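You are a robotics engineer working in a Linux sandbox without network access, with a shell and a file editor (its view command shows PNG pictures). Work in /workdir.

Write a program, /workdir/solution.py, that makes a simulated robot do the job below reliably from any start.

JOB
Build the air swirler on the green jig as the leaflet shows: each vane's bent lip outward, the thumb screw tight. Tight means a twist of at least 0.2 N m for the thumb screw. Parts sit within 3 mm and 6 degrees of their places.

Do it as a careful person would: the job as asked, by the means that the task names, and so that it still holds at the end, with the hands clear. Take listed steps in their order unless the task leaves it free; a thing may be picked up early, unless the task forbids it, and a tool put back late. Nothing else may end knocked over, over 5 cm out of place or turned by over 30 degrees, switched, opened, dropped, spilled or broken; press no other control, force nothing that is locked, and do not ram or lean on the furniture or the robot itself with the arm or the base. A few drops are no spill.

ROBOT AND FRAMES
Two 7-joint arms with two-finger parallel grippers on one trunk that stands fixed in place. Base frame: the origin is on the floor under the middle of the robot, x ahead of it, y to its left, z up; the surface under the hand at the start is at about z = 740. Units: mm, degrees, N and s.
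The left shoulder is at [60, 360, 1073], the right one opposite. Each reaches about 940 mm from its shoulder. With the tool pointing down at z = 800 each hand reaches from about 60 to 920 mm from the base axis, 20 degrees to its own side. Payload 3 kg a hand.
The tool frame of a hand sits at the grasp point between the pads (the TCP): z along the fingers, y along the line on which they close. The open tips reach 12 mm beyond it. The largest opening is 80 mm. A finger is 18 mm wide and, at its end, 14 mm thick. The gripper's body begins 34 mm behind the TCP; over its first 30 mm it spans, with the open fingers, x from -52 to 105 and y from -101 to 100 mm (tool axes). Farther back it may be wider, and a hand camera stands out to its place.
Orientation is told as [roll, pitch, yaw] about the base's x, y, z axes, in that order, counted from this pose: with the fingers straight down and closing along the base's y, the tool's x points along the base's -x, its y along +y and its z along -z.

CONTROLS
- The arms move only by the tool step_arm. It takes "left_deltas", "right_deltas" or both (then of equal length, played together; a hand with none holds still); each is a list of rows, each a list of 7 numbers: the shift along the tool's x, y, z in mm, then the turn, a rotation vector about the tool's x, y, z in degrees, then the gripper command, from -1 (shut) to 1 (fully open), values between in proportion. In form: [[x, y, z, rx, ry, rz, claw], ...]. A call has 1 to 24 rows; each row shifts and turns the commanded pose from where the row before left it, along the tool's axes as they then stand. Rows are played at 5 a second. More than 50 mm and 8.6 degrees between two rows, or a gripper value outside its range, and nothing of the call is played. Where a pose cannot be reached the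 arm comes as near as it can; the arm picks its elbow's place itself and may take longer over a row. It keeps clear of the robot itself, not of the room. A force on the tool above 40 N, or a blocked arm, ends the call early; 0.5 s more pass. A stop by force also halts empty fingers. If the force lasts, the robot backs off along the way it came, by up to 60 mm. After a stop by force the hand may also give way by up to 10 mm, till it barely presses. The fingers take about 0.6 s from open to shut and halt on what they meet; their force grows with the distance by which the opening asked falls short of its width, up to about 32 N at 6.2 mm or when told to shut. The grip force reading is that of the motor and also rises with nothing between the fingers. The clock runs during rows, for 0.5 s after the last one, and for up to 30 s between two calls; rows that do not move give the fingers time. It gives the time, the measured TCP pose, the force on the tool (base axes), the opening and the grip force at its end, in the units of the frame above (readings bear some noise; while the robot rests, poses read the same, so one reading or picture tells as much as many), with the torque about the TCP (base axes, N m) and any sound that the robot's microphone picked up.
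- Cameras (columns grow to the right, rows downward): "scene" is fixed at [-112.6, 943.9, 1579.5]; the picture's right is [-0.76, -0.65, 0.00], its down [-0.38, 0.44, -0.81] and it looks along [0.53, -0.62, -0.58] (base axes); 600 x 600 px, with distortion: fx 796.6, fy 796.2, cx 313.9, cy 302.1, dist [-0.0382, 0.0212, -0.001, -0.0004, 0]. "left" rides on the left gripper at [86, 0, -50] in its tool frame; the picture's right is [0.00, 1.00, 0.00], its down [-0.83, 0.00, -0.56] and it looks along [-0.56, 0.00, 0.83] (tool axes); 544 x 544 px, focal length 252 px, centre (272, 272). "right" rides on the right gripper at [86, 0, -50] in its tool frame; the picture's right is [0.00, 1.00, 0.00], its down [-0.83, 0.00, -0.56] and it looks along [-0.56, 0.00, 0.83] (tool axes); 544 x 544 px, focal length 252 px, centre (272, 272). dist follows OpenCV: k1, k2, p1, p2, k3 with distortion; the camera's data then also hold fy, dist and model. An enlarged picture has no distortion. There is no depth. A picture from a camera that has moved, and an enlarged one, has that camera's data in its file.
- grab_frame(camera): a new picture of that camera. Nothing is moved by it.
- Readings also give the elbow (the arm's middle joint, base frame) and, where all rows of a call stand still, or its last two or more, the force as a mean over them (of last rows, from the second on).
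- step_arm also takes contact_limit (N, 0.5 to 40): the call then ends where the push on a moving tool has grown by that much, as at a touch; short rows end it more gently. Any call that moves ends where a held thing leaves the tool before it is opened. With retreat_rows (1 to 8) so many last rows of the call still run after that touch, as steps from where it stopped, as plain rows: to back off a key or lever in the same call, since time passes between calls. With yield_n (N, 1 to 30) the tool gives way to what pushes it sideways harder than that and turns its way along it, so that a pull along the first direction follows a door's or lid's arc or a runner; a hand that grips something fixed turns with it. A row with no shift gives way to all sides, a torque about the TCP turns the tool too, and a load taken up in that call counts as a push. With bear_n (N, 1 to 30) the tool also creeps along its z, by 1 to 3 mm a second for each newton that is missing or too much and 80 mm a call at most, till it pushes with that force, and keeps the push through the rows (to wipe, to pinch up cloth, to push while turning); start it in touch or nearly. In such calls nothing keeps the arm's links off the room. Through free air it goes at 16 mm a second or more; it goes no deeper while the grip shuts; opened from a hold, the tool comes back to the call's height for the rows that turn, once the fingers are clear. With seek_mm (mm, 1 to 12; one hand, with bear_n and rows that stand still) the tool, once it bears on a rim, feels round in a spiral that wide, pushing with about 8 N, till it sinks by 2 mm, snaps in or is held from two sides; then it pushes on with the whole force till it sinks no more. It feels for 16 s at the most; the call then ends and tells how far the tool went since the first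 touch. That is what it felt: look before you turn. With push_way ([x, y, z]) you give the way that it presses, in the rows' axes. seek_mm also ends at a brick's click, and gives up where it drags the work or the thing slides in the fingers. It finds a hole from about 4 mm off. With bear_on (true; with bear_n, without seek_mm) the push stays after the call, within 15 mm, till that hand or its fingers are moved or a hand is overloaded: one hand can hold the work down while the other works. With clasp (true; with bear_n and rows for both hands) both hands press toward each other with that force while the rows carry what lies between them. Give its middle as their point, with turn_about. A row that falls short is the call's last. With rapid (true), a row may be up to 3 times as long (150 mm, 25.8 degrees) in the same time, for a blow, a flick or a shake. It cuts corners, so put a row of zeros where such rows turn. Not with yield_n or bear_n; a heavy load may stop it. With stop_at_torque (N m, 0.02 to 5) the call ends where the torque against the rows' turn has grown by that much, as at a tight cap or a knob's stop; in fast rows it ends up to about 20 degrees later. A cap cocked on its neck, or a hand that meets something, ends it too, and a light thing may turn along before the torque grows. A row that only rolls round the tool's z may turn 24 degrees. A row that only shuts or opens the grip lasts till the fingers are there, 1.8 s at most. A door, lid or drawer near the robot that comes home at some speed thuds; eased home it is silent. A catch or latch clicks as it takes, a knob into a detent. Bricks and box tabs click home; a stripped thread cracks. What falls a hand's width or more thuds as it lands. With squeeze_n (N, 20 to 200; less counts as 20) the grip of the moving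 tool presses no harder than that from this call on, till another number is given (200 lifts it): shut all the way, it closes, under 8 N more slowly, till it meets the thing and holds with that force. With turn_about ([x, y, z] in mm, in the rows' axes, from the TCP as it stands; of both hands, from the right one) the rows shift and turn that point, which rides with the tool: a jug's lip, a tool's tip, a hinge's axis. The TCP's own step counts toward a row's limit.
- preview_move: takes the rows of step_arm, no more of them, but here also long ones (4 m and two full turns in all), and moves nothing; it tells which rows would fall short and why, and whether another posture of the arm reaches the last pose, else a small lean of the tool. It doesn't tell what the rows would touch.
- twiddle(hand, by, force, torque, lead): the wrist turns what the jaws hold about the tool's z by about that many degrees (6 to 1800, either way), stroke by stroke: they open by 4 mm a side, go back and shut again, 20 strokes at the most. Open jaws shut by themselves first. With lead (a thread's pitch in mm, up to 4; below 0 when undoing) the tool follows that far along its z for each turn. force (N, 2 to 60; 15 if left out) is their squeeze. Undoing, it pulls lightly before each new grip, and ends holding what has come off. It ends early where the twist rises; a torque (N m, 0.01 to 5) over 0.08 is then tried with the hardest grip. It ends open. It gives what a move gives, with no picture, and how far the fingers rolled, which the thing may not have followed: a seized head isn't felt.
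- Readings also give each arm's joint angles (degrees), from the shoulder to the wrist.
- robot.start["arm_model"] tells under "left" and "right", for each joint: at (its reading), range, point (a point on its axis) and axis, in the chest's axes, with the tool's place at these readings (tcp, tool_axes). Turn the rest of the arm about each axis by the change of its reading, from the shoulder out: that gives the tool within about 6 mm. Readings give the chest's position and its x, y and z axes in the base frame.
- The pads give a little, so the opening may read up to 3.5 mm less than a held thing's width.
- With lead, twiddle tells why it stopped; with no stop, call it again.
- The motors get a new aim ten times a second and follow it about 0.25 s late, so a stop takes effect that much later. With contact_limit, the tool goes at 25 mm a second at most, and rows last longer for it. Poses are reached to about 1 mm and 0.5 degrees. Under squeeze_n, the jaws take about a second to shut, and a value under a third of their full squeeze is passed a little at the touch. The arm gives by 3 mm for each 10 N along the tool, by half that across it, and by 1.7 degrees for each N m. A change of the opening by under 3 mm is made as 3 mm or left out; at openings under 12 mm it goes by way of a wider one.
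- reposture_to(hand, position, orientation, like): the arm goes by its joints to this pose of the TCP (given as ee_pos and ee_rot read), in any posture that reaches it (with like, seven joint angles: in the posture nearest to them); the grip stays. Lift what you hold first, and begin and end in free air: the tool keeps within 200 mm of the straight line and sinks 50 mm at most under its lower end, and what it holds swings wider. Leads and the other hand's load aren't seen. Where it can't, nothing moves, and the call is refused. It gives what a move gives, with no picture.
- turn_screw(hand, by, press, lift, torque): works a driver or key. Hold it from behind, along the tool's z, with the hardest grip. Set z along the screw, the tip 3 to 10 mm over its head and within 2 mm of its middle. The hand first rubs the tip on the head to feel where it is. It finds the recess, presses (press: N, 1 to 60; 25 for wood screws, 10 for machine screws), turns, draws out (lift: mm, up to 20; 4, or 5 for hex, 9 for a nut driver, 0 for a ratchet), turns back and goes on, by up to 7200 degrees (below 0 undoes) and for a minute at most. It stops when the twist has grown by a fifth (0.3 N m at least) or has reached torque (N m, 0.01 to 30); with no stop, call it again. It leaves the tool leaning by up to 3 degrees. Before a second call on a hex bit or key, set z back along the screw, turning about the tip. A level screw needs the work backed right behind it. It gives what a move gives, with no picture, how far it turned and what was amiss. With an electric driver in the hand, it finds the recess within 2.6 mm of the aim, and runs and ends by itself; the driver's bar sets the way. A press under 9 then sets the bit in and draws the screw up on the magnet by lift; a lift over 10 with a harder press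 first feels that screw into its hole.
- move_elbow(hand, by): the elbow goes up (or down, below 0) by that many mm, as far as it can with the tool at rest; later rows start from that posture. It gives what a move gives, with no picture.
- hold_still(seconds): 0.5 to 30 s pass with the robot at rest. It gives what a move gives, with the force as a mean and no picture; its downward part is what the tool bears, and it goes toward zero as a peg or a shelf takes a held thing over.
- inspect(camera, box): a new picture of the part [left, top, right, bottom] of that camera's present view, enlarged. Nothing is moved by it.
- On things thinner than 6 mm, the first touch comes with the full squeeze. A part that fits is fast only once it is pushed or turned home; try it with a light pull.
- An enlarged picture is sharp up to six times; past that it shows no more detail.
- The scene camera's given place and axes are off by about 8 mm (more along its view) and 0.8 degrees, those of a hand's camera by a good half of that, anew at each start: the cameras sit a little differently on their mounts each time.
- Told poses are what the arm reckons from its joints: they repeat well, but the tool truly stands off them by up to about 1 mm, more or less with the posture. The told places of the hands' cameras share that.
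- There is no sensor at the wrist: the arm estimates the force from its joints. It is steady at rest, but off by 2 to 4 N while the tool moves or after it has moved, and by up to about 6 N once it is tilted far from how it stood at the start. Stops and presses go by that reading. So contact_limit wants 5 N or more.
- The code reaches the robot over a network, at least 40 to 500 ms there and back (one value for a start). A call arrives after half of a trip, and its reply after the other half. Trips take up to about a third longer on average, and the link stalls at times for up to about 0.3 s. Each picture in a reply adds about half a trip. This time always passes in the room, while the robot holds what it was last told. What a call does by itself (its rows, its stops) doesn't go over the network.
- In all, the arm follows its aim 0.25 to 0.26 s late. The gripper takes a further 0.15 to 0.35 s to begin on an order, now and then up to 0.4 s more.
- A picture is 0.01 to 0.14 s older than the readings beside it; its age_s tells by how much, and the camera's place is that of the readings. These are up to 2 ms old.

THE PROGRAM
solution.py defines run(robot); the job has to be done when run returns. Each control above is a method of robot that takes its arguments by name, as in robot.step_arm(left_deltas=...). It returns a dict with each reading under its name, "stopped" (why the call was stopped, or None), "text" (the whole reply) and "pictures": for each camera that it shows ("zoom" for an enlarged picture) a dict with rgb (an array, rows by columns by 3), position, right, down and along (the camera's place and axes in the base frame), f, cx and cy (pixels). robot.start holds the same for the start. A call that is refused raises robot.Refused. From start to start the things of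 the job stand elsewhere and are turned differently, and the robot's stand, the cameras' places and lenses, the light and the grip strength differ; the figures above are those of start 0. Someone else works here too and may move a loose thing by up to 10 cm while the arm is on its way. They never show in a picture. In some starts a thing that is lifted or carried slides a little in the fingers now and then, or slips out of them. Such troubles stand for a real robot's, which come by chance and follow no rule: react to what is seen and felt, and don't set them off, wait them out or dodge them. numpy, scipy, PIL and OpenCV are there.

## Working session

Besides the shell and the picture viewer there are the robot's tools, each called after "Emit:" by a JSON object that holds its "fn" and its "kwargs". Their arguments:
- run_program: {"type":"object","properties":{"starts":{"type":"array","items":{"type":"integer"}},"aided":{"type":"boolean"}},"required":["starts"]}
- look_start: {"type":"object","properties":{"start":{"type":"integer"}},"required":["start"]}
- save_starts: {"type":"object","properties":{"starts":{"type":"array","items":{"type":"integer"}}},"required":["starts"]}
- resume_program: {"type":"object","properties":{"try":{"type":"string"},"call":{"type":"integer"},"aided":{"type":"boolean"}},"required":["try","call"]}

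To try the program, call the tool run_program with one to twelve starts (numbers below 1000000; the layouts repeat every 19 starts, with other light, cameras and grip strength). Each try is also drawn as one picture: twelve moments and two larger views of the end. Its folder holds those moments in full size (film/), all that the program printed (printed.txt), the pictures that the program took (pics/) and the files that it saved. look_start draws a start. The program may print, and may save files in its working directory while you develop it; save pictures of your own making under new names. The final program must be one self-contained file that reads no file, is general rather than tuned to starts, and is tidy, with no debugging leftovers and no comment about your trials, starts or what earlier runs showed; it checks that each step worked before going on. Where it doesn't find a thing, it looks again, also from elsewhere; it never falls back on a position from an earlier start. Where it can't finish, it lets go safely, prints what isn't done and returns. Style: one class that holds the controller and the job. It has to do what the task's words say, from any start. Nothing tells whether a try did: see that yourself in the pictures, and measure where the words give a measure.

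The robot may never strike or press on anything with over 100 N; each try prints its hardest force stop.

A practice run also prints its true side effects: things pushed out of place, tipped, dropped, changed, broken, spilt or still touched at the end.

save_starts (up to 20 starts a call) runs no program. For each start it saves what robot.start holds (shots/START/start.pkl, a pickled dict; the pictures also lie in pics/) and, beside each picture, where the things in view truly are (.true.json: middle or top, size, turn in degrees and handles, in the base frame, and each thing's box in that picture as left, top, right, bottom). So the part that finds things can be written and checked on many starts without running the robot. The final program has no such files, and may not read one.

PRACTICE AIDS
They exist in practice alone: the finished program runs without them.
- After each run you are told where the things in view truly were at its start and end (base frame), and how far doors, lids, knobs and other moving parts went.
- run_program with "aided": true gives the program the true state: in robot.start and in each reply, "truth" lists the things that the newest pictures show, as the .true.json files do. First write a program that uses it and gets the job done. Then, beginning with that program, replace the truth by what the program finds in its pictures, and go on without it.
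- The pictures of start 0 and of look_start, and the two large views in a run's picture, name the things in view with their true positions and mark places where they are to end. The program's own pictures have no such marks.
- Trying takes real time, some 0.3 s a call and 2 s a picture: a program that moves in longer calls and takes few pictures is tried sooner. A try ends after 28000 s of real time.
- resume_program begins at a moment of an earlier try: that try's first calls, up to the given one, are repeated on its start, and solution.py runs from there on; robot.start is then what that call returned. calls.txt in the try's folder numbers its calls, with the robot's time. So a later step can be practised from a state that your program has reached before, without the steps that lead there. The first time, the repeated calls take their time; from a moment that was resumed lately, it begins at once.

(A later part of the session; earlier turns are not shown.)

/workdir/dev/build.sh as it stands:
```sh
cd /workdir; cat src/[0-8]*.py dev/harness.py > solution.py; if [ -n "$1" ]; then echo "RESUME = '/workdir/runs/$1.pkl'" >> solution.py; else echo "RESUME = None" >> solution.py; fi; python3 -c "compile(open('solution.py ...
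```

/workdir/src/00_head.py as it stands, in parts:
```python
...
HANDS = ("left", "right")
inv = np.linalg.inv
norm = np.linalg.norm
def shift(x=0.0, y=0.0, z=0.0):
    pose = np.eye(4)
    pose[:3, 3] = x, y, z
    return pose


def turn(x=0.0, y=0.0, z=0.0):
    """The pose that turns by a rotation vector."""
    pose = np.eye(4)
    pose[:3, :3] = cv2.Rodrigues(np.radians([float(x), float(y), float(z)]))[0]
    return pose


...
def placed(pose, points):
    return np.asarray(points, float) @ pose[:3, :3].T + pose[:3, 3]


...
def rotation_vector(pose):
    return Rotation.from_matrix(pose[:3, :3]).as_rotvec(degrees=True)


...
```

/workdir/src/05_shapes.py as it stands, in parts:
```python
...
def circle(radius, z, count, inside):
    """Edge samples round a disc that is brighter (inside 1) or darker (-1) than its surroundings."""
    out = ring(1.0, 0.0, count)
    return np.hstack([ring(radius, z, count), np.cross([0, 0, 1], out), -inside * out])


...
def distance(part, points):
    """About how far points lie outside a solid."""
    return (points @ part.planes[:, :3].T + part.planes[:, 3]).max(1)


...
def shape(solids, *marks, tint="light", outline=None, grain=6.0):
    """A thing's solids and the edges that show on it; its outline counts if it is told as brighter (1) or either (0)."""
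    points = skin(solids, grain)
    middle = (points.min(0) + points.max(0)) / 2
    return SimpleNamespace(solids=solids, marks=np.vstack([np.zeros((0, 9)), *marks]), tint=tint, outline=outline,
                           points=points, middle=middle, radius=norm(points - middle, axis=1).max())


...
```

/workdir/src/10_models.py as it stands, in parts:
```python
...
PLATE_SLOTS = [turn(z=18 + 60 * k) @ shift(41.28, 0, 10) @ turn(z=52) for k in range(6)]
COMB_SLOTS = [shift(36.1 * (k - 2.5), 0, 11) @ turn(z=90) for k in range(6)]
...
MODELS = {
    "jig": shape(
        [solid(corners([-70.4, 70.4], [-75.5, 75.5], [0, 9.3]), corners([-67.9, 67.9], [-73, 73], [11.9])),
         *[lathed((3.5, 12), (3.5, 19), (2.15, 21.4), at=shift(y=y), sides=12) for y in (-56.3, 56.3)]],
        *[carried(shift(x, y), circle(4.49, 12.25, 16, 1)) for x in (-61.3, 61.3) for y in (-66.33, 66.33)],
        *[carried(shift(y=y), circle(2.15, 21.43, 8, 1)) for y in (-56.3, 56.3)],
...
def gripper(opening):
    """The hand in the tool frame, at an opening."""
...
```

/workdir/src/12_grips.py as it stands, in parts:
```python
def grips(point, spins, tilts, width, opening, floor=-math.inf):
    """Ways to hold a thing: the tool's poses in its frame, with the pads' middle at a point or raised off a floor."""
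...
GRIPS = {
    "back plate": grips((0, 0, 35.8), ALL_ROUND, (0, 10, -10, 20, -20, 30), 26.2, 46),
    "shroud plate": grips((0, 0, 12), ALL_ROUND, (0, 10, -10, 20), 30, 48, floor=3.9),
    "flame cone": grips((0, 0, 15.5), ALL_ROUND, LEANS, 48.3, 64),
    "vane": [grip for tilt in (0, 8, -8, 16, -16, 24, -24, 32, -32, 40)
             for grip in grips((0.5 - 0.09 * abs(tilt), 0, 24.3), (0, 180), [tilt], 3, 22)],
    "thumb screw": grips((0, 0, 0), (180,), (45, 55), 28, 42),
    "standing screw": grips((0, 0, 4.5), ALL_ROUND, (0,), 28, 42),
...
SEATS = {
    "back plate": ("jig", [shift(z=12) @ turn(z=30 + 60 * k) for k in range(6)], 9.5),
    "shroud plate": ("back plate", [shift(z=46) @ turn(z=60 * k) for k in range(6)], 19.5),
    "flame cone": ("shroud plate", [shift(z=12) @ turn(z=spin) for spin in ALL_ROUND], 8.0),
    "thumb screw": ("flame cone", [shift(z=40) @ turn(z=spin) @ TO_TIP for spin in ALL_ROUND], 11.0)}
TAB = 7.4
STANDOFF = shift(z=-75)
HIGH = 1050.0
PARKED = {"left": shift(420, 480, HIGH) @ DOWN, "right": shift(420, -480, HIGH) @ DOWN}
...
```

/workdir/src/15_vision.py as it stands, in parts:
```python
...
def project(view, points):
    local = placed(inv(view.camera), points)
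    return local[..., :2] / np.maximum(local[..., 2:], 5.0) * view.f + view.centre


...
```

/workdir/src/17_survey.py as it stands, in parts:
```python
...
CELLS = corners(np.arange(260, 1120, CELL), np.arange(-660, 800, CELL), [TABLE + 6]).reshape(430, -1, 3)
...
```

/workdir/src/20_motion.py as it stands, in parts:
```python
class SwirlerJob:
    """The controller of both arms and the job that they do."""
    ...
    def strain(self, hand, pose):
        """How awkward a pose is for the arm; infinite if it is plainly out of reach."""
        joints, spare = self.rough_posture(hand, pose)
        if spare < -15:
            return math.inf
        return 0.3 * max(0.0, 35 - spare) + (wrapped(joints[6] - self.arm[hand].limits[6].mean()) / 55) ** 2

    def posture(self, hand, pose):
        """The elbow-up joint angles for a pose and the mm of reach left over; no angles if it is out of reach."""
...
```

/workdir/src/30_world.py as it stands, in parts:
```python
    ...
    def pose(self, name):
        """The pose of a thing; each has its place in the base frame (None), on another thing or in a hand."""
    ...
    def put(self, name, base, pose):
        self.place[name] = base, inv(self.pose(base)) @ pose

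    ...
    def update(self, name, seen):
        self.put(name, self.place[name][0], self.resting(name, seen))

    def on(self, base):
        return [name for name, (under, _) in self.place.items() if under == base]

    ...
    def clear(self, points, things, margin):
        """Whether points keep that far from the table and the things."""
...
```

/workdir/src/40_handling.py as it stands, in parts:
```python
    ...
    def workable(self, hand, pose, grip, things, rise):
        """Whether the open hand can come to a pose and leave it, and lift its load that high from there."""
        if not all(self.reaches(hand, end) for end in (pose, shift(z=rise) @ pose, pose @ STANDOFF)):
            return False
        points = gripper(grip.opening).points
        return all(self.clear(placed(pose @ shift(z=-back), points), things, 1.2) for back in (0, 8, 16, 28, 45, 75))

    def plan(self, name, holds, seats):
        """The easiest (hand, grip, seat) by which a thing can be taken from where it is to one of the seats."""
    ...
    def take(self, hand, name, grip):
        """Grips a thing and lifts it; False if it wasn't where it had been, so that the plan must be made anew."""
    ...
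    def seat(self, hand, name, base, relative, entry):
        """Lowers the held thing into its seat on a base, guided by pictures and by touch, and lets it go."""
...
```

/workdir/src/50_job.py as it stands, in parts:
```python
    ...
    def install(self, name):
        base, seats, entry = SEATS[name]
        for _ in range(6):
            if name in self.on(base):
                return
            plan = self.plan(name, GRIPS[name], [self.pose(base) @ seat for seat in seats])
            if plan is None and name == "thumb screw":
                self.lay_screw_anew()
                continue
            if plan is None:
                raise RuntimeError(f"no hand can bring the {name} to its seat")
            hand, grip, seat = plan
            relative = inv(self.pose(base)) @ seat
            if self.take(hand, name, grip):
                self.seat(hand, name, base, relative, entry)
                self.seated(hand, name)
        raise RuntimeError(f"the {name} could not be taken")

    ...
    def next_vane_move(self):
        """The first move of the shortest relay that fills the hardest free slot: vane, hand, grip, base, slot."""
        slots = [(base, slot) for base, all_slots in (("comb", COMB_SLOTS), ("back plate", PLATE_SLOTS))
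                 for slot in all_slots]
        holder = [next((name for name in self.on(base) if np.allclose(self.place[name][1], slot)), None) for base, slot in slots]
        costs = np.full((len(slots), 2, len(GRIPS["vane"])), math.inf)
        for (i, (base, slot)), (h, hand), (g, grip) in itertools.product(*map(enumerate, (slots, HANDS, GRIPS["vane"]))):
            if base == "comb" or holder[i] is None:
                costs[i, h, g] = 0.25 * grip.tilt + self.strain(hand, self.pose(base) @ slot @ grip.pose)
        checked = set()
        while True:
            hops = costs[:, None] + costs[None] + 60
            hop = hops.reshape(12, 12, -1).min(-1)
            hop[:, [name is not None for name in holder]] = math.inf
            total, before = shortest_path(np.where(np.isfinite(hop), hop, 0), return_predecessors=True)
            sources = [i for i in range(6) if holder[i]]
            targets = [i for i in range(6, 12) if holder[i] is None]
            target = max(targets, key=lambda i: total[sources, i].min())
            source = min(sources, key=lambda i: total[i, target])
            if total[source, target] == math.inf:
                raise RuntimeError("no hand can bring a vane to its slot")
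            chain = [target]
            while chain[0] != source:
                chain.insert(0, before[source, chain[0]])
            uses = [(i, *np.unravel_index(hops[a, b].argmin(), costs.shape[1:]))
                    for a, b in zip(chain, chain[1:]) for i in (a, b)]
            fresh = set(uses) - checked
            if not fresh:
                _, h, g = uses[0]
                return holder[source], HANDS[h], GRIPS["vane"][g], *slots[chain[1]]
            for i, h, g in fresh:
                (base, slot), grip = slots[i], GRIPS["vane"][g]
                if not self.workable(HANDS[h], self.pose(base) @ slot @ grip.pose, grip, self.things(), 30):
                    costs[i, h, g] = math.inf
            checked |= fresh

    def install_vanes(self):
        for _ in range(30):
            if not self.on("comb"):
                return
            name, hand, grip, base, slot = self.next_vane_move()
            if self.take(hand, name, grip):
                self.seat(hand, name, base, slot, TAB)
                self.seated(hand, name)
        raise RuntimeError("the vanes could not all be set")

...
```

View /workdir/runs/013_start11/film.png

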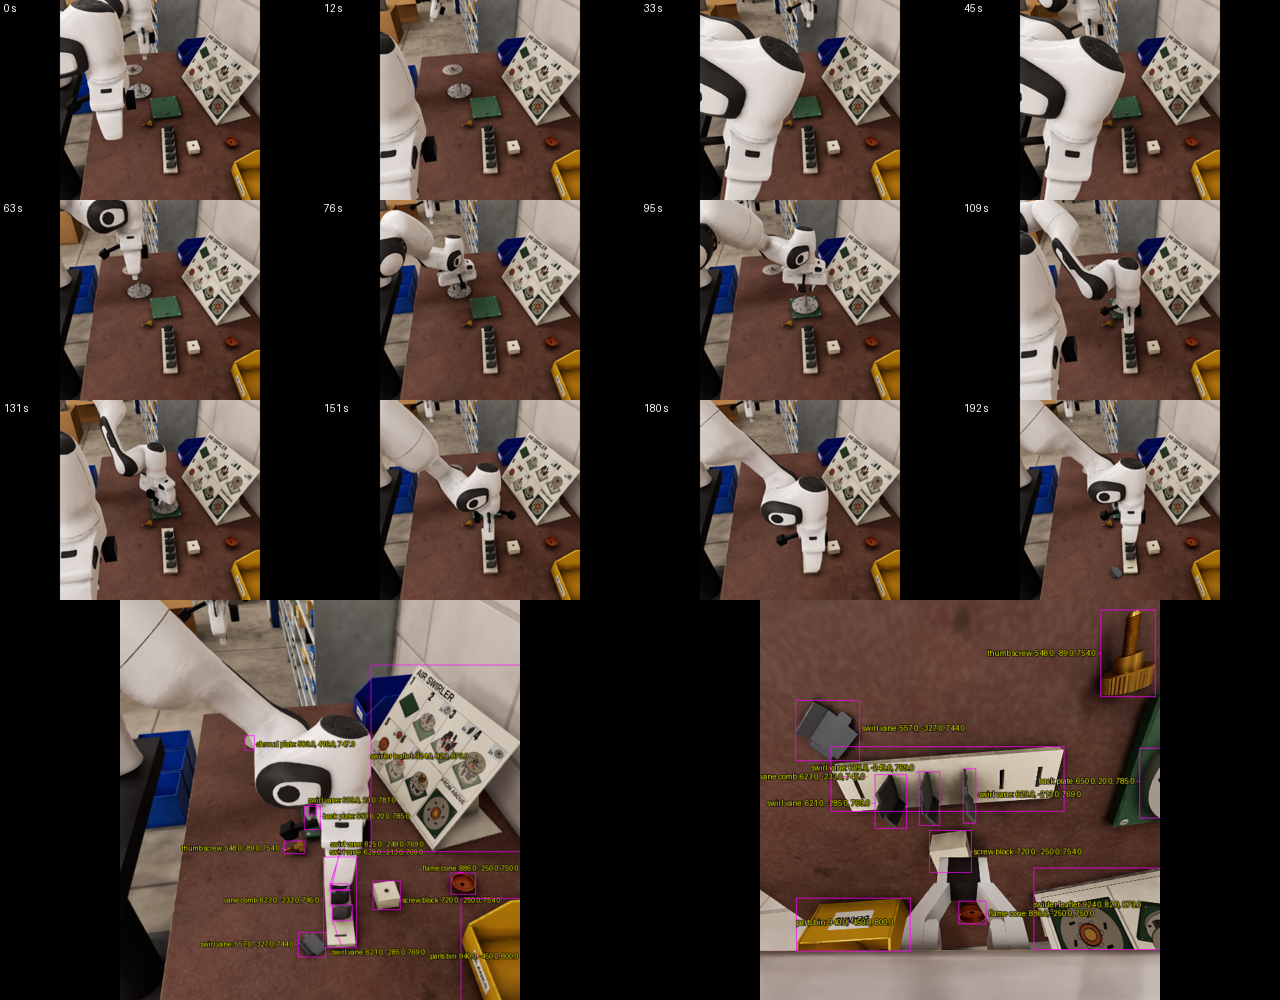

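```bash
cd /workdir && for d in runs/013_*; do echo $d $(stat -c '%y' $d/v001.pkl | cut -c12-19) $(stat -c '%y' $d/log.txt| cut -c12-19) $(ls $d/s*.pkl | xargs -n1 basename | tr '\n' ' '); done; du -sh runs; df -h . | tail -1
cat > dev/sim.py <<'E'
"""offline import of the whole program, and loading of dumped states"""
import sys, pickle, glob, re, json, time
_src=''.join(open(f).read() for f in sorted(glob.glob('/workdir/src/[0-8]*.py')))
open('/tmp/prog.py','w').write(_src); exec(compile(_src,'/tmp/prog.py','exec'))
np.set_printoptions(suppress=True,linewidth=200)
def X6(P): return np.r_[P[:3,3],rotation_vector(P)].round(1)
def P6(x): return shift(*x[:3])@turn(*x[3:6])
class Fake:
    Refused=RuntimeError
def state(path):
    d=pickle.load(open('/workdir/runs/'+path+'.pkl','rb')); r=Fake(); r.start=d.pop('start'); r.start['pictures']=d['lens']
    j=SwirlerJob(r); j.models.update(d.pop('bins')); d.pop('N')
    d['ever']={k:np.unpackbits(v)[:CELLS[...,0].size].reshape(CELLS.shape[:2]).astype(bool) for k,v in d['ever'].items()}
    vars(j).update(d); return j
def load(path):
    d,r=pickle.load(open('/workdir/runs/'+path+'.pkl','rb')); v=SimpleNamespace(**d); v.read=r; v.cache={}; return v
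def draw(im,v,E,col=(0,255,0),k=1):
    for p in project(v,E[:,:3]): cv2.circle(im,tuple(np.round(((p+.5)*k-.5)*16).astype(int).tolist()),12,col,-1,cv2.LINE_AA,4)
    return im
def tile(ims,cols,out='/workdir/pics/a.png',size=None):
    if size: ims=[cv2.resize(i,(size,int(size*i.shape[0]/i.shape[1])),interpolation=cv2.INTER_AREA if size<i.shape[1] else cv2.INTER_CUBIC) for i in ims]
    h=max(i.shape[0] for i in ims); w=max(i.shape[1] for i in ims)
    o=np.zeros((h*((len(ims)+cols-1)//cols),w*cols,3),'u1')
    for k,i in enumerate(ims): o[h*(k//cols):h*(k//cols)+i.shape[0],w*(k%cols):w*(k%cols)+i.shape[1]]=i if i.ndim==3 else i[...,None]
    cv2.imwrite(out,o[...,::-1])
E
cat > dev/c1.py <<'E'
from sim import *
things=[(MODELS['back plate'],np.eye(4))]+[(MODELS['vane'],s) for s in PLATE_SLOTS[1:]]
def gap(pose,op):
    pts=np.vstack([placed(pose@shift(z=-b),gripper(op).points) for b in (0,4,8,12,16,22,28,45)])
    return min(distance(p,placed(inv(w),pts)).min() for m,w in things for p in m.solids)
for z in (24.3,26.8,30):
  for op in (13,15,17):
    for tilt in (0,16,-16,32,-32):
        print(z,op,tilt,[round(gap(PLATE_SLOTS[0]@grips((x,0,z),(0,),[tilt],3,op)[0].pose,op),1) for x in (-5,-4,-3,-2,-1,0,1)])
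E
cd dev && python3 c1.py | sed 's/np.float64//g'
```

```text
runs/013_start0 09:13:57 09:18:03 s105.pkl s127.pkl s48.pkl s69.pkl s88.pkl
runs/013_start1 09:14:29 09:17:34 s46.pkl s69.pkl s99.pkl
runs/013_start11 09:14:01 09:17:45 s107.pkl s49.pkl s67.pkl s86.pkl
runs/013_start13 09:14:02 09:16:17 s44.pkl s66.pkl
runs/013_start4 09:13:59 09:16:24 s43.pkl s62.pkl s81.pkl
runs/013_start5 09:14:25 09:17:12 s103.pkl s46.pkl s65.pkl s83.pkl
895M	runs
/dev/vda        252G  2.4G   79G   3% /
24.3 13 0 [(-0.6), (0.4), (1.4), (1.8), (1.8), (1.5), (1.4)]
24.3 13 16 [(1.0), (0.7), (0.9), (1.4), (2.0), (1.5), (1.5)]
24.3 13 -16 [(-7.4), (-6.7), (-5.8), (-5.3), (-4.5), (-3.7), (-2.7)]
24.3 13 32 [(1.0), (1.0), (1.5), (1.3), (1.5), (1.5), (1.4)]
24.3 13 -32 [(-7.7), (-7.9), (-7.9), (-7.9), (-8.1), (-8.0), (-8.2)]
24.3 15 0 [(-0.6), (0.4), (1.4), (1.7), (1.2), (1.0), (1.0)]
24.3 15 16 [(0.3), (-0.2), (0.4), (0.9), (1.1), (0.6), (1.0)]
24.3 15 -16 [(-7.6), (-6.6), (-5.6), (-5.4), (-4.5), (-3.7), (-2.7)]
24.3 15 32 [(0.6), (0.6), (0.9), (0.5), (1.0), (0.7), (0.9)]
24.3 15 -32 [(-8.1), (-7.9), (-7.9), (-8.2), (-8.7), (-7.9), (-8.4)]
24.3 17 0 [(-0.5), (0.5), (1.1), (1.0), (0.7), (0.2), (1.0)]
24.3 17 16 [(-0.6), (-1.0), (-0.2), (0.4), (0.2), (-0.3), (0.5)]
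24.3 17 -16 [(-7.2), (-6.4), (-5.5), (-5.3), (-4.5), (-3.6), (-2.6)]
24.3 17 32 [(-0.2), (0.1), (0.0), (0.0), (0.3), (-0.2), (0.4)]
24.3 17 -32 [(-7.5), (-7.8), (-7.6), (-7.6), (-7.8), (-8.0), (-8.6)]
26.8 13 0 [(0.0), (0.9), (1.8), (2.7), (2.5), (2.0), (2.1)]
26.8 13 16 [(1.2), (1.1), (1.1), (1.4), (2.0), (1.5), (1.5)]
26.8 13 -16 [(-7.0), (-6.1), (-5.5), (-4.5), (-3.9), (-2.9), (-1.9)]
26.8 13 32 [(1.1), (1.5), (1.8), (1.3), (1.9), (1.5), (1.4)]
26.8 13 -32 [(-7.9), (-7.9), (-8.0), (-8.0), (-7.6), (-8.5), (-8.4)]
26.8 15 0 [(0.0), (1.0), (1.8), (2.1), (1.7), (1.7), (1.7)]
26.8 15 16 [(1.1), (1.1), (0.7), (0.9), (1.3), (1.3), (1.3)]
26.8 15 -16 [(-6.8), (-5.8), (-5.6), (-4.6), (-3.6), (-2.8), (-1.9)]
26.8 15 32 [(0.6), (1.0), (0.9), (0.5), (1.2), (0.7), (0.9)]
26.8 15 -32 [(-8.1), (-8.3), (-8.6), (-8.0), (-8.0), (-8.2), (-8.7)]
26.8 17 0 [(0.0), (1.0), (1.7), (1.7), (1.6), (1.1), (1.3)]
26.8 17 16 [(0.6), (0.5), (0.5), (0.5), (1.2), (1.1), (1.2)]
26.8 17 -16 [(-6.1), (-5.8), (-5.4), (-4.5), (-3.5), (-2.7), (-1.8)]
26.8 17 32 [(-0.2), (0.3), (0.0), (0.0), (0.3), (-0.0), (0.4)]
26.8 17 -32 [(-7.5), (-7.7), (-7.8), (-8.0), (-8.0), (-8.0), (-8.1)]
30 13 0 [(0.8), (1.7), (2.6), (3.4), (3.7), (3.2), (2.7)]
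30 13 16 [(2.1), (2.7), (2.2), (1.9), (2.5), (2.4), (2.7)]
30 13 -16 [(-5.6), (-4.7), (-3.8), (-3.7), (-2.8), (-2.0), (-1.1)]
30 13 32 [(1.1), (1.5), (1.8), (1.6), (1.9), (2.7), (2.5)]
30 13 -32 [(-7.1), (-7.2), (-7.6), (-8.6), (-8.3), (-7.9), (-7.5)]
30 15 0 [(0.7), (1.6), (2.5), (3.4), (2.9), (2.4), (2.1)]
30 15 16 [(1.3), (1.9), (1.9), (1.8), (2.0), (1.6), (2.0)]
30 15 -16 [(-5.9), (-4.9), (-3.9), (-3.6), (-2.8), (-1.9), (-1.0)]
30 15 32 [(0.6), (1.0), (1.6), (1.6), (1.6), (2.0), (1.6)]
30 15 -32 [(-7.2), (-7.8), (-7.8), (-8.0), (-8.7), (-8.2), (-7.2)]
30 17 0 [(0.5), (1.5), (2.5), (2.5), (2.0), (1.5), (1.6)]
30 17 16 [(0.6), (1.4), (1.5), (1.0), (1.2), (1.2), (1.2)]
30 17 -16 [(-5.9), (-4.9), (-4.0), (-3.4), (-2.6), (-1.8), (-0.9)]
30 17 32 [(0.0), (0.3), (0.9), (1.0), (1.3), (1.2), (1.0)]
30 17 -32 [(-7.3), (-7.8), (-7.8), (-8.1), (-8.3), (-7.7), (-6.9)]
```

```bash
cd /workdir && python3 - <<'E'
import re
p='src/12_grips.py'; s=open(p).read()
a=s.index('    "vane": ['); b=s.index('    "thumb screw": grips')
s=s[:a]+'    "vane": grips((-1.5, 0, 29.5), (0, 180), (0, 8, -8, 16, -16, 24, -24, 32, -32, 40), 3, 15),\n'+s[b:]
open(p,'w').write(s)
E
cat > dev/c2.py <<'E'
from sim import *
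for st in sys.argv[1:]:
    j=state(st); print(st, X6(j.pose('jig')), X6(j.pose('comb')))
    t=time.time()
    try:
        while j.on('comb'):
            name,hand,grip,base,slot=j.next_vane_move(); print('  ',name,hand,grip.tilt,base,X6(slot)); j.place[name]=base,slot
        for name in ("shroud plate", "flame cone", "thumb screw"):
            base,seats,entry=SEATS[name]; p=j.plan(name,GRIPS[name],[j.pose(base)@s for s in seats]); print('  ',name,X6(j.pose(name)),p and (p[0],p[1].tilt))
            j.put(name,base,p[2] if p else j.pose(base)@seats[0])
    except RuntimeError as e: print('  ',e)
    print(time.time()-t)
E
cd dev; python3 c2.py 013_start0/s69 013_start1/s69 013_start11/s67 013_start13/s66 013_start4/s62 013_start5/s65
```

```text
013_start0/s69 [650.5  19.8 740.    0.    0.    0.1] [ 519.8 -193.7  740.     0.     0.   -64.7]
   vane 4 left 0 back plate [ -30.7   27.6   10.    -0.    -0.  -170. ]
   vane 1 left 0 back plate [ -39.3  -12.8   10.    -0.    -0.  -110. ]
   vane 6 right 0 back plate [ -8.6 -40.4  10.    0.    0.  -50. ]
   vane 3 left 0 back plate [  8.6  40.4  10.    0.    0.  130. ]
   vane 5 right 0 back plate [ 30.7 -27.6  10.    0.    0.   10. ]
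   vane 2 right 0 back plate [39.3 12.8 10.   0.   0.  70. ]
   shroud plate [579.  442.2 740.    0.    0.   -3.4] ('left', 0)
   flame cone [ 776.8 -109.5  740.     0.     0.     0. ] ('right', 0)
   thumb screw [ 799.5  119.8  753.7   -0.    -0.  -109.6] None
0.30069923400878906
013_start1/s69 [649.4 119.6 740.    0.    0.    0. ] [ 489.6  -76.6  740.    -0.    -0.  -125.6]
   vane 6 left 0 back plate [ -30.7   27.6   10.    -0.    -0.  -170. ]
   vane 5 left 0 back plate [  8.6  40.4  10.    0.    0.  130. ]
   vane 1 left 0 back plate [39.3 12.8 10.   0.   0.  70. ]
   vane 2 right 0 back plate [ -39.3  -12.8   10.    -0.    -0.  -110. ]
   vane 3 left 0 back plate [ 30.7 -27.6  10.    0.    0.   10. ]
   vane 4 left 0 back plate [ -8.6 -40.4  10.    0.    0.  -50. ]
   shroud plate [703.  492.3 740.    0.    0.   -1.1] ('left', 0)
   flame cone [ 759.8 -223.4  740.     0.     0.     0. ] ('right', 0)
   thumb screw [676.5 -69.1 753.7  -0.   -0.  -96.3] None
0.34391164779663086
013_start11/s67 [649.1  20.9 740.    0.    0.   -0. ] [ 622.  -232.2  740.    -0.    -0.   -96.6]
   vane 1 left 0 back plate [ -39.3  -12.8   10.    -0.    -0.  -110. ]
   vane 2 right 0 back plate [ -8.6 -40.4  10.    0.    0.  -50. ]
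   vane 6 right 0 back plate [ 30.7 -27.6  10.    0.    0.   10. ]
   vane 5 right 0 back plate [ -30.7   27.6   10.    -0.    -0.  -170. ]
   vane 4 right 0 back plate [39.3 12.8 10.   0.   0.  70. ]
   vane 3 right 0 back plate [  8.6  40.4  10.    0.    0.  130. ]
   shroud plate [502.5 416.4 740.    0.    0.    2.9] ('left', 0)
   flame cone [ 884.7 -249.6  740.     0.     0.     0. ] ('right', 15)
   thumb screw [ 562.1  -85.5  753.7   -0.    -0.  -171.2] None
0.28629040718078613
013_start13/s66 [748.9  70.  740.    0.    0.   -0.1] [ 675.2 -203.1  740.     0.     0.   -89.2]
   vane 1 left 0 back plate [39.3 12.8 10.   0.   0.  70. ]
   vane 2 left 0 back plate [  8.6  40.4  10.    0.    0.  130. ]
   vane 6 right 16 back plate [ -30.7   27.6   10.    -0.    -0.  -170. ]
   vane 3 right 0 back plate [ -8.6 -40.4  10.    0.    0.  -50. ]
   vane 5 right 0 comb [-90.2   0.   11.    0.    0.   90. ]
   vane 5 left 0 back plate [ 30.7 -27.6  10.    0.    0.   10. ]
   vane 4 right 8 back plate [ -39.3  -12.8   10.    -0.    -0.  -110. ]
   shroud plate [721.7 466.  740.    0.    0.  -16.5] ('left', 0)
   flame cone [885.4 -96.6 740.    0.    0.    0. ] ('right', 30)
   thumb screw [601.8  45.3 753.7   0.    0.   57.5] ('left', 45)
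0.8737878799438477
013_start4/s62 [800.3  70.  740.    0.    0.   -0. ] [ 709.4 -157.1  740.    -0.    -0.   -98.3]
   vane 1 left 0 back plate [ -30.7   27.6   10.    -0.    -0.  -170. ]
   vane 2 right 16 back plate [ -39.3  -12.8   10.    -0.    -0.  -110. ]
   no hand can bring a vane to its slot
0.32825636863708496
013_start5/s65 [600.   20.4 740.    0.    0.   -0. ] [ 588.9 -195.5  740.     0.     0.   -90. ]
   vane 1 left 0 back plate [ -39.3  -12.8   10.    -0.    -0.  -110. ]
   vane 2 left 0 back plate [ 30.7 -27.6  10.    0.    0.   10. ]
   vane 6 right 0 back plate [ -30.7   27.6   10.    -0.    -0.  -170. ]
   vane 3 left 0 back plate [ -8.6 -40.4  10.    0.    0.  -50. ]
   vane 5 right 0 back plate [39.3 12.8 10.   0.   0.  70. ]
   vane 4 right 0 back plate [  8.6  40.4  10.    0.    0.  130. ]
   shroud plate [592.1 454.5 740.    0.    0.   -4.3] ('left', 0)
   flame cone [428.3  18.5 740.    0.    0.    0. ] ('left', 0)
   thumb screw [ 779.3 -304.1  753.7    0.     0.   138.8] None
0.28486061096191406
```

```bash
cd /workdir/dev && cat > c3.py <<'E'
from sim import *
j=state('013_start4/s62')
for k,s in enumerate(PLATE_SLOTS):
    P=j.pose('back plate')@s; print(k,X6(P))
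    for hand in HANDS:
        for spin in (0,180):
            row=[]
            for tilt in (-32,-24,-16,-8,0,8,16,24,32,40):
                g=grips((-1.5,0,29.5),(spin,),[tilt],3,15)[0]; q,sp=j.posture(hand,P@g.pose)
                row.append('%4.0f%s'%(sp,'*' if j.workable(hand,P@g.pose,g,j.things(),30) else ('j' if q is None else ' ')))
            print('   ',hand[0],spin,*row)
E
python3 c3.py
```

```text
0 [840.6  61.4 762.    0.    0.   40. ]
    l 0    7     1    -6j  -18j  -32j  -46j  -62j  -78j  -94j -110j
    l 180  -94j  -78j  -62j  -46j  -32j  -18j   -6j    1     7    11 
    r 0    2    -1j  -26j  -54j  -82j -111j -139j -167j -194j -219j
    r 180 -194j -167j -139j -111j  -82j  -54j  -26j   -1j    2    11j
1 [827.9 100.7 762.    0.    0.  100. ]
    l 0  -70j  -54j  -38j  -22j   -8j    5j   15*   23*   28*   31*
    l 180   28*   23*   15*    5*   -8j  -22j  -38j  -54j  -70j  -86j
    r 0  -61j  -66j  -73j  -81j  -91j -102j -114j -127j -140j -153j
    r 180 -140j -127j -114j -102j  -91j  -81j  -73j  -66j  -61j  -59j
2 [787.5 109.3 762.    0.    0.  160. ]
    l 0  -82j  -55j  -26j    4    32*   59*   82*  101*  115*  123*
    l 180  115*  101*   82*   59*   32*    3   -26j  -55j  -82j -108j
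    r 0 -138j -119j -100j  -81j  -63j  -46j  -30j  -16j   -5j   -1j
    r 180   -5j  -16j  -30j  -46j  -63j  -81j -100j -119j -138j -156j
3 [ 759.9   78.6  762.    -0.    -0.  -140. ]
    l 0  -14j    2    19    34    48*   60*   69*   75*   77*   78*
    l 180   77*   75*   69*   60*   48*   34    19     2   -14j  -30j
    r 0 -137j -110j  -82j  -53j  -24j    3    26*   45*   58    59j
    r 180   58*   45*   26*    3   -24j  -53j  -82j -110j -137j -163j
4 [772.6  39.3 762.    0.    0.  -80. ]
    l 0   62    57    49    37    23*    6*  -12j  -30j  -48j  -66j
    l 180  -48j  -30j  -12j    6j   23j   37j   49    57    62    64 
    r 0  -61j  -48j  -36j  -24j  -14j   -5j    2     6*    9*   10*
    r 180    9*    6*    2    -5j  -14j  -24j  -36j  -48j  -61j  -74j
5 [813.   30.7 762.    0.    0.  -20. ]
    l 0   67    53    33    10   -17j  -46j  -75j -104j -131j -157j
    l 180 -131j -104j  -75j  -46j  -17j   10    33    53    67    69 
    r 0   12     3    -7j  -25j  -44j  -64j  -85j -105j -126j -145j
    r 180 -126j -105j  -85j  -64j  -44j  -25j   -7j    3    12    18 
```

```bash
cd /workdir/dev && cat > c1.py <<'E'
from sim import *
def gap(pose,op,things):
    pts=np.vstack([placed(pose@shift(z=-b),gripper(op).points) for b in (0,4,8,12,16,22,28,45)])
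    return min(distance(p,placed(inv(w),pts)).min() for m,w in things for p in m.solids)
for nb in (0,1):
  things=[(MODELS['back plate'],np.eye(4))]+[(MODELS['vane'],s) for s in PLATE_SLOTS[1:]]*nb
  print('neighbours',nb)
  for z in (29.5,33,36):
    for tilt in (-8,-16,-24,-32):
        print(z,tilt,[float(round(gap(PLATE_SLOTS[0]@grips((x,0,z),(0,),[tilt],3,15)[0].pose,15,things),1)) for x in (-1.5,0,1.5,3,4.5,6)])
E
python3 c1.py
```

```text
neighbours 0
29.5 -8 [0.4, 1.8, 3.1, 4.4, 5.7, 5.7]
29.5 -16 [-3.4, -2.1, -0.8, 0.5, 1.9, 0.6]
29.5 -24 [-6.2, -5.6, -4.2, -3.2, -1.9, -1.6]
29.5 -32 [-8.3, -8.2, -6.8, -6.7, -5.8, -4.5]
33 -8 [1.4, 2.9, 4.2, 5.5, 6.9, 8.2]
33 -16 [-2.0, -0.7, 0.6, 2.0, 3.4, 4.1]
33 -24 [-4.9, -3.6, -3.0, -1.8, -0.5, 0.8]
33 -32 [-7.0, -6.7, -5.7, -5.2, -4.0, -3.2]
36 -8 [2.6, 4.0, 5.3, 6.6, 7.9, 9.2]
36 -16 [-0.5, 0.7, 2.0, 3.3, 4.7, 6.0]
36 -24 [-3.1, -2.7, -1.4, -0.3, 0.9, 2.2]
36 -32 [-5.7, -5.6, -4.1, -3.7, -2.7, -1.6]
neighbours 1
29.5 -8 [0.4, 1.8, 2.0, 2.0, 2.0, 2.0]
29.5 -16 [-3.4, -2.1, -0.8, 0.5, 1.9, 0.6]
29.5 -24 [-6.2, -5.6, -4.2, -3.2, -1.9, -1.6]
29.5 -32 [-8.3, -8.2, -6.8, -6.7, -5.8, -4.5]
33 -8 [1.4, 2.0, 2.0, 2.0, 2.0, 2.0]
33 -16 [-2.0, -0.7, 0.6, 2.0, 2.0, 2.0]
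33 -24 [-4.9, -3.6, -3.0, -1.8, -0.5, 0.8]
33 -32 [-7.0, -6.7, -5.7, -5.2, -4.0, -3.2]
36 -8 [2.6, 2.0, 2.0, 2.0, 2.0, 2.0]
36 -16 [-0.5, 0.7, 2.0, 2.0, 2.0, 2.0]
36 -24 [-3.1, -2.7, -1.4, -0.3, 0.9, 2.0]
36 -32 [-5.7, -5.6, -4.1, -3.7, -2.7, -1.6]
```

```bash
cd /workdir && python3 - <<'E'
p='src/12_grips.py'; s=open(p).read()
a=s.index('    "vane": grips'); b=s.index('    "thumb screw": grips')
s=s[:a]+'''    "vane": [grip for spin, way in ((0, 1), (180, -1))
             for tilt, x, z in [(-16, 2, 35), (-8, 0.3, 32)] + [(tilt, -1.5, 29.5) for tilt in (-32, -24, 0, 8, 16, 24, 32, 40)]
             for grip in grips((x, 0, z), [spin], [way * tilt], 3, 15)],
'''+s[b:]
s=s.replace('TAB = 7.4\n','TAB = 7.4\nSWAYS = [shift(z=-5) @ turn(x=angle) @ shift(z=5) for angle in (0, 4, -4)]\n')
open(p,'w').write(s)
p='src/50_job.py'; s=open(p).read()
s=s.replace('''                if not self.workable(HANDS[h], self.pose(base) @ slot @ grip.pose, grip, self.things(), 30):
                    costs[i, h, g] = math.inf
''','''                sway = self.sway(HANDS[h], base, slot, grip)
                if sway is not SWAYS[0]:
                    costs[i, h, g] += math.inf if sway is None else 30
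''')
s=s.replace('''    def install_vanes(self):''','''    def sway(self, hand, base, slot, grip):
        """How a vane must lean within a slot's play for the hand to reach it there; None if that doesn't help."""
        for sway in SWAYS if base == "back plate" else SWAYS[:1]:
            if self.workable(hand, self.pose(base) @ slot @ sway @ grip.pose, grip, self.things(), 30):
                return sway
        return None

    def install_vanes(self):''')
s=s.replace('''            if self.take(hand, name, grip):
                self.seat(hand, name, base, slot, TAB)
''','''            sway = self.sway(hand, base, slot, grip)
            if self.take(hand, name, grip):
                self.seat(hand, name, base, slot @ sway, TAB)
                self.place[name] = base, slot
''')
open(p,'w').write(s)
E
cd dev; python3 c2.py 013_start13/s66 013_start4/s62; cd ..; sh dev/build.sh
```

```text
013_start13/s66 [748.9  70.  740.    0.    0.   -0.1] [ 675.2 -203.1  740.     0.     0.   -89.2]
   vane 1 left 8 back plate [39.3 12.8 10.   0.   0.  70. ]
   vane 2 left 0 back plate [  8.6  40.4  10.    0.    0.  130. ]
   vane 6 right 16 back plate [ -30.7   27.6   10.    -0.    -0.  -170. ]
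   vane 5 right 16 back plate [ 30.7 -27.6  10.    0.    0.   10. ]
   vane 3 right 8 back plate [ -39.3  -12.8   10.    -0.    -0.  -110. ]
   vane 4 right 0 back plate [ -8.6 -40.4  10.    0.    0.  -50. ]
   shroud plate [721.7 466.  740.    0.    0.  -16.5] ('left', 0)
   flame cone [885.4 -96.6 740.    0.    0.    0. ] ('right', 30)
   thumb screw [601.8  45.3 753.7   0.    0.   57.5] ('left', 45)
0.32663679122924805
013_start4/s62 [800.3  70.  740.    0.    0.   -0. ] [ 709.4 -157.1  740.    -0.    -0.   -98.3]
   vane 1 left 0 back plate [  8.6  40.4  10.    0.    0.  130. ]
   no hand can bring a vane to its slot
0.29229140281677246
```

```bash
cd /workdir/dev && cat > c3.py <<'E'
from sim import *
j=state('013_start4/s62')
for base,slots in (('back plate',PLATE_SLOTS),('comb',COMB_SLOTS)):
  for k,s in enumerate(slots):
    P=j.pose(base)@s; print(k,X6(P))
    for hand in HANDS:
        row=[]
        for g in GRIPS['vane']:
            sw=j.sway(hand,base,s,g); row.append('.' if sw is None else '*' if sw is SWAYS[0] else 's')
        print('   ',hand[0],''.join(row))
P=j.pose('back plate')@PLATE_SLOTS[0]
for sw in SWAYS:
  for g in GRIPS['vane'][:2]+GRIPS['vane'][10:12]:
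    T=P@sw@g.pose; pts=gripper(15).points
    print([round(j.posture('left',e)[1],1) for e in (T,shift(z=30)@T,T@STANDOFF)],j.strain('left',P@g.pose),[j.clear(placed(T@shift(z=-b),pts),j.things(),1.2) for b in (0,8,16)])
E
python3 c3.py
```

```text
0 [840.6  61.4 762.    0.    0.   40. ]
    l s.........s.........
    r ....................
1 [827.9 100.7 762.    0.    0.  100. ]
    l ......****....s****.
    r ....................
2 [787.5 109.3 762.    0.    0.  160. ]
    l ....******....******
    r .........s.........s
3 [ 759.9   78.6  762.    -0.    -0.  -140. ]
    l **..********..******
    r .....s**s......s****
4 [772.6  39.3 762.    0.    0.  -80. ]
    l **..**....*.........
    r .....ss***.....ss***
5 [813.   30.7 762.    0.    0.  -20. ]
    l **........**........
    r ....................
0 [722.4 -67.8 751.    0.    0.   -8.3]
    l *****.....*****.....
    r *******...*******...
1 [ 717.2 -103.5  751.     0.     0.    -8.3]
    l ****......****......
    r *******...*******...
2 [ 712.  -139.2  751.     0.     0.    -8.3]
    l ****......****......
    r ********..********..
3 [ 706.8 -174.9  751.     0.     0.    -8.3]
    l *.**......*.**......
    r ********..********..
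4 [ 701.6 -210.7  751.     0.     0.    -8.3]
    l ..**........**......
    r ********..********..
5 [ 696.4 -246.4  751.     0.     0.    -8.3]
    l ....................
    r *********.*********.
[-6.9, -4.5, 4.8] 16.525153940428854 [True, True, True]
[-18.6, -16.3, -10.4] inf [True, True, True]
[-6.9, -4.5, 4.9] 14.21859617431537 [True, True, True]
[-18.6, -16.3, -10.4] inf [True, True, True]
[-22.1, -19.7, -14.4] 16.525153940428854 [True, True, True]
[-33.8, -31.5, -30.4] inf [True, True, True]
[-22.1, -19.7, -14.4] 14.21859617431537 [True, True, True]
[-33.8, -31.5, -30.4] inf [True, True, True]
[4.9, 7.9, 23.5] 16.525153940428854 [True, True, True]
[-3.5, -1.2, 8.8] inf [True, True, True]
[4.9, 8.0, 23.6] 14.21859617431537 [True, True, True]
[-3.5, -1.2, 8.9] inf [True, True, True]
```

```bash
cd /workdir && python3 - <<'E'
p='src/50_job.py'; s=open(p).read()
a=s.index('        checked = set()\n'); b=s.index('    def sway(')
s=s[:a]+'''        sources = [i for i in range(6) if holder[i]]
        targets = [i for i in range(6, 12) if holder[i] is None]
        checked = set()
        while True:
            hops = costs[:, None] + costs[None] + 60
            hop = hops.reshape(12, 12, -1).min(-1)
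            hop[:, [name is not None for name in holder]] = math.inf
            total, before = shortest_path(np.where(np.isfinite(hop), hop, 0), return_predecessors=True)
            relays = []
            for target in targets:
                source, chain = min(sources, key=lambda i: total[i, target]), [target]
                if total[source, target] == math.inf:
                    raise RuntimeError("no hand can bring a vane to its slot")
                while chain[0] != source:
                    chain.insert(0, before[source, chain[0]])
                relays.append((total[source, target], [(i, *np.unravel_index(hops[a, b].argmin(), costs.shape[1:]))
                                                       for a, b in zip(chain, chain[1:]) for i in (a, b)]))
            fresh = {use for _, uses in relays for use in uses} - checked
            if not fresh:
                (source, h, g), (target, _, _), *_ = max(relays)[1]
                return holder[source], HANDS[h], GRIPS["vane"][g], *slots[target]
            for i, h, g in fresh:
                sway = self.sway(HANDS[h], *slots[i], GRIPS["vane"][g])
                if sway is not SWAYS[0]:
                    costs[i, h, g] += math.inf if sway is None else 150
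            checked |= fresh

'''+s[b:]
open(p,'w').write(s)
E
cd dev; python3 c2.py 013_start13/s66 013_start4/s62 | cut -c1-60; cd ..; sh dev/build.sh
```

```text
013_start13/s66 [748.9  70.  740.    0.    0.   -0.1] [ 675.
   vane 1 left 8 back plate [39.3 12.8 10.   0.   0.  70. ]
   vane 2 left 0 back plate [  8.6  40.4  10.    0.    0.  1
   vane 6 right 16 back plate [ -30.7   27.6   10.    -0.   
   vane 5 right 16 back plate [ 30.7 -27.6  10.    0.    0. 
   vane 3 right 8 back plate [ -39.3  -12.8   10.    -0.    
   vane 4 right 0 back plate [ -8.6 -40.4  10.    0.    0.  
   shroud plate [721.7 466.  740.    0.    0.  -16.5] ('left
   flame cone [885.4 -96.6 740.    0.    0.    0. ] ('right'
   thumb screw [601.8  45.3 753.7   0.    0.   57.5] ('left'
0.6125514507293701
013_start4/s62 [800.3  70.  740.    0.    0.   -0. ] [ 709.4
   vane 2 left 16 back plate [39.3 12.8 10.   0.   0.  70. ]
   vane 1 left 8 back plate [ -39.3  -12.8   10.    -0.    -
   vane 6 right 0 comb [-90.2   0.   11.    0.    0.   90. ]
   vane 6 left 0 back plate [ -30.7   27.6   10.    -0.    -
   no hand can bring a vane to its slot
1.1404626369476318
```

```bash
cd /workdir/dev && cat > c3.py <<'E'
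from sim import *
j=state('013_start4/s62')
try:
    while j.on('comb'):
        name,hand,grip,base,slot=j.next_vane_move(); j.place[name]=base,slot
except RuntimeError: pass
for base,slots in (('back plate',PLATE_SLOTS),('comb',COMB_SLOTS)):
  for k,s in enumerate(slots):
    P=j.pose(base)@s; row=[]
    for hand in HANDS:
        for g in GRIPS['vane']:
            sw=j.sway(hand,base,s,g); row.append('.' if sw is None else '*' if sw is SWAYS[0] else 's')
        row.append(' ')
    print(k,[n for n in j.on(base) if np.allclose(j.place[n][1],s)],''.join(row))
E
python3 c3.py
```

```text
0 ['vane 2'] s.........s......... .................... 
1 [] ......**s*.....***s. .................... 
2 ['vane 6'] ....****.*....****s* .................... 
3 ['vane 1'] **..********..****** .....s**s......s**** 
4 [] **..**....*......... .....ss***.....ss*** 
5 [] **........**........ .................... 
0 [] *****.....*****..... *******...*******... 
1 [] ****......****...... *******...*******... 
2 ['vane 3'] ****......****...... ********..********.. 
3 ['vane 4'] *.**......*.**...... ********..********.. 
4 ['vane 5'] ..**........**...... ********..********.. 
5 [] .................... *********.*********. 
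```

```bash
cd /workdir && python3 - <<'E'
p='src/50_job.py'; s=open(p).read()
a=s.index('        slots = [(base, slot) for base, all_slots'); b=s.index('            total, before = shortest_path')
s=s[:a]+'''        slots = ([("comb", slot @ turn(z=spin)) for slot in COMB_SLOTS for spin in (0, 180)]
                 + [("back plate", slot) for slot in PLATE_SLOTS])
        spots = np.array([(self.pose(base) @ slot)[:3, 3] for base, slot in slots])
        same = norm(spots[:, None] - spots, axis=-1) < 1
        holder = {i: name for i, (base, slot) in enumerate(slots) for name in self.on(base)
                  if np.allclose(self.place[name][1], slot)}
        taken = same[list(holder)].any(0)
        sources = [i for i in holder if slots[i][0] == "comb"]
        targets = [i for i, (base, _) in enumerate(slots) if base != "comb" and not taken[i]]
        costs = np.array([[[0.25 * grip.tilt + self.strain(hand, self.pose(base) @ slot @ grip.pose)
                            for grip in GRIPS["vane"]] for hand in HANDS] for base, slot in slots])
        checked = set()
        while True:
            hops = costs[:, None] + costs[None] + 60
            hop = np.where(taken & ~same, math.inf, hops.min(axis=(2, 3)))
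            hop[12:] = math.inf
'''+s[b:]
open(p,'w').write(s)
E
cd dev; python3 c2.py 013_start13/s66 013_start4/s62 | cut -c1-70; cd ..; sh dev/build.sh
```

```text
013_start13/s66 [748.9  70.  740.    0.    0.   -0.1] [ 675.2 -203.1  
   vane 1 left 8 back plate [39.3 12.8 10.   0.   0.  70. ]
   vane 2 left 0 back plate [  8.6  40.4  10.    0.    0.  130. ]
   vane 6 right 16 back plate [ -30.7   27.6   10.    -0.    -0.  -170
   vane 5 right 16 back plate [ 30.7 -27.6  10.    0.    0.   10. ]
   vane 3 right 8 back plate [ -39.3  -12.8   10.    -0.    -0.  -110.
   vane 4 right 0 back plate [ -8.6 -40.4  10.    0.    0.  -50. ]
   shroud plate [721.7 466.  740.    0.    0.  -16.5] ('left', 0)
   flame cone [885.4 -96.6 740.    0.    0.    0. ] ('right', 30)
   thumb screw [601.8  45.3 753.7   0.    0.   57.5] ('left', 45)
0.6037921905517578
013_start4/s62 [800.3  70.  740.    0.    0.   -0. ] [ 709.4 -157.1  7
   vane 2 left 16 back plate [39.3 12.8 10.   0.   0.  70. ]
   vane 1 right 0 comb [-90.2   0.   11.   -0.   -0.  -90. ]
   vane 1 left 8 back plate [  8.6  40.4  10.    0.    0.  130. ]
   vane 6 right 0 comb [-90.2   0.   11.   -0.   -0.  -90. ]
   vane 3 left 16 back plate [ 30.7 -27.6  10.    0.    0.   10. ]
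   vane 6 left 0 back plate [ -8.6 -40.4  10.    0.    0.  -50. ]
   vane 5 right 0 comb [-90.2   0.   11.   -0.   -0.  -90. ]
   vane 5 left 8 back plate [ -39.3  -12.8   10.    -0.    -0.  -110. 
   vane 4 right 0 comb [-90.2   0.   11.   -0.   -0.  -90. ]
   vane 4 left 8 back plate [ -30.7   27.6   10.    -0.    -0.  -170. 
   shroud plate [831.  415.  740.    0.    0.   -3.7] ('left', 10)
   flame cone [833.9 242.1 740.    0.    0.   -0. ] ('left', 15)
   thumb screw [ 898.1 -121.2  753.7    0.     0.   -29.6] None
1.509211540222168
```

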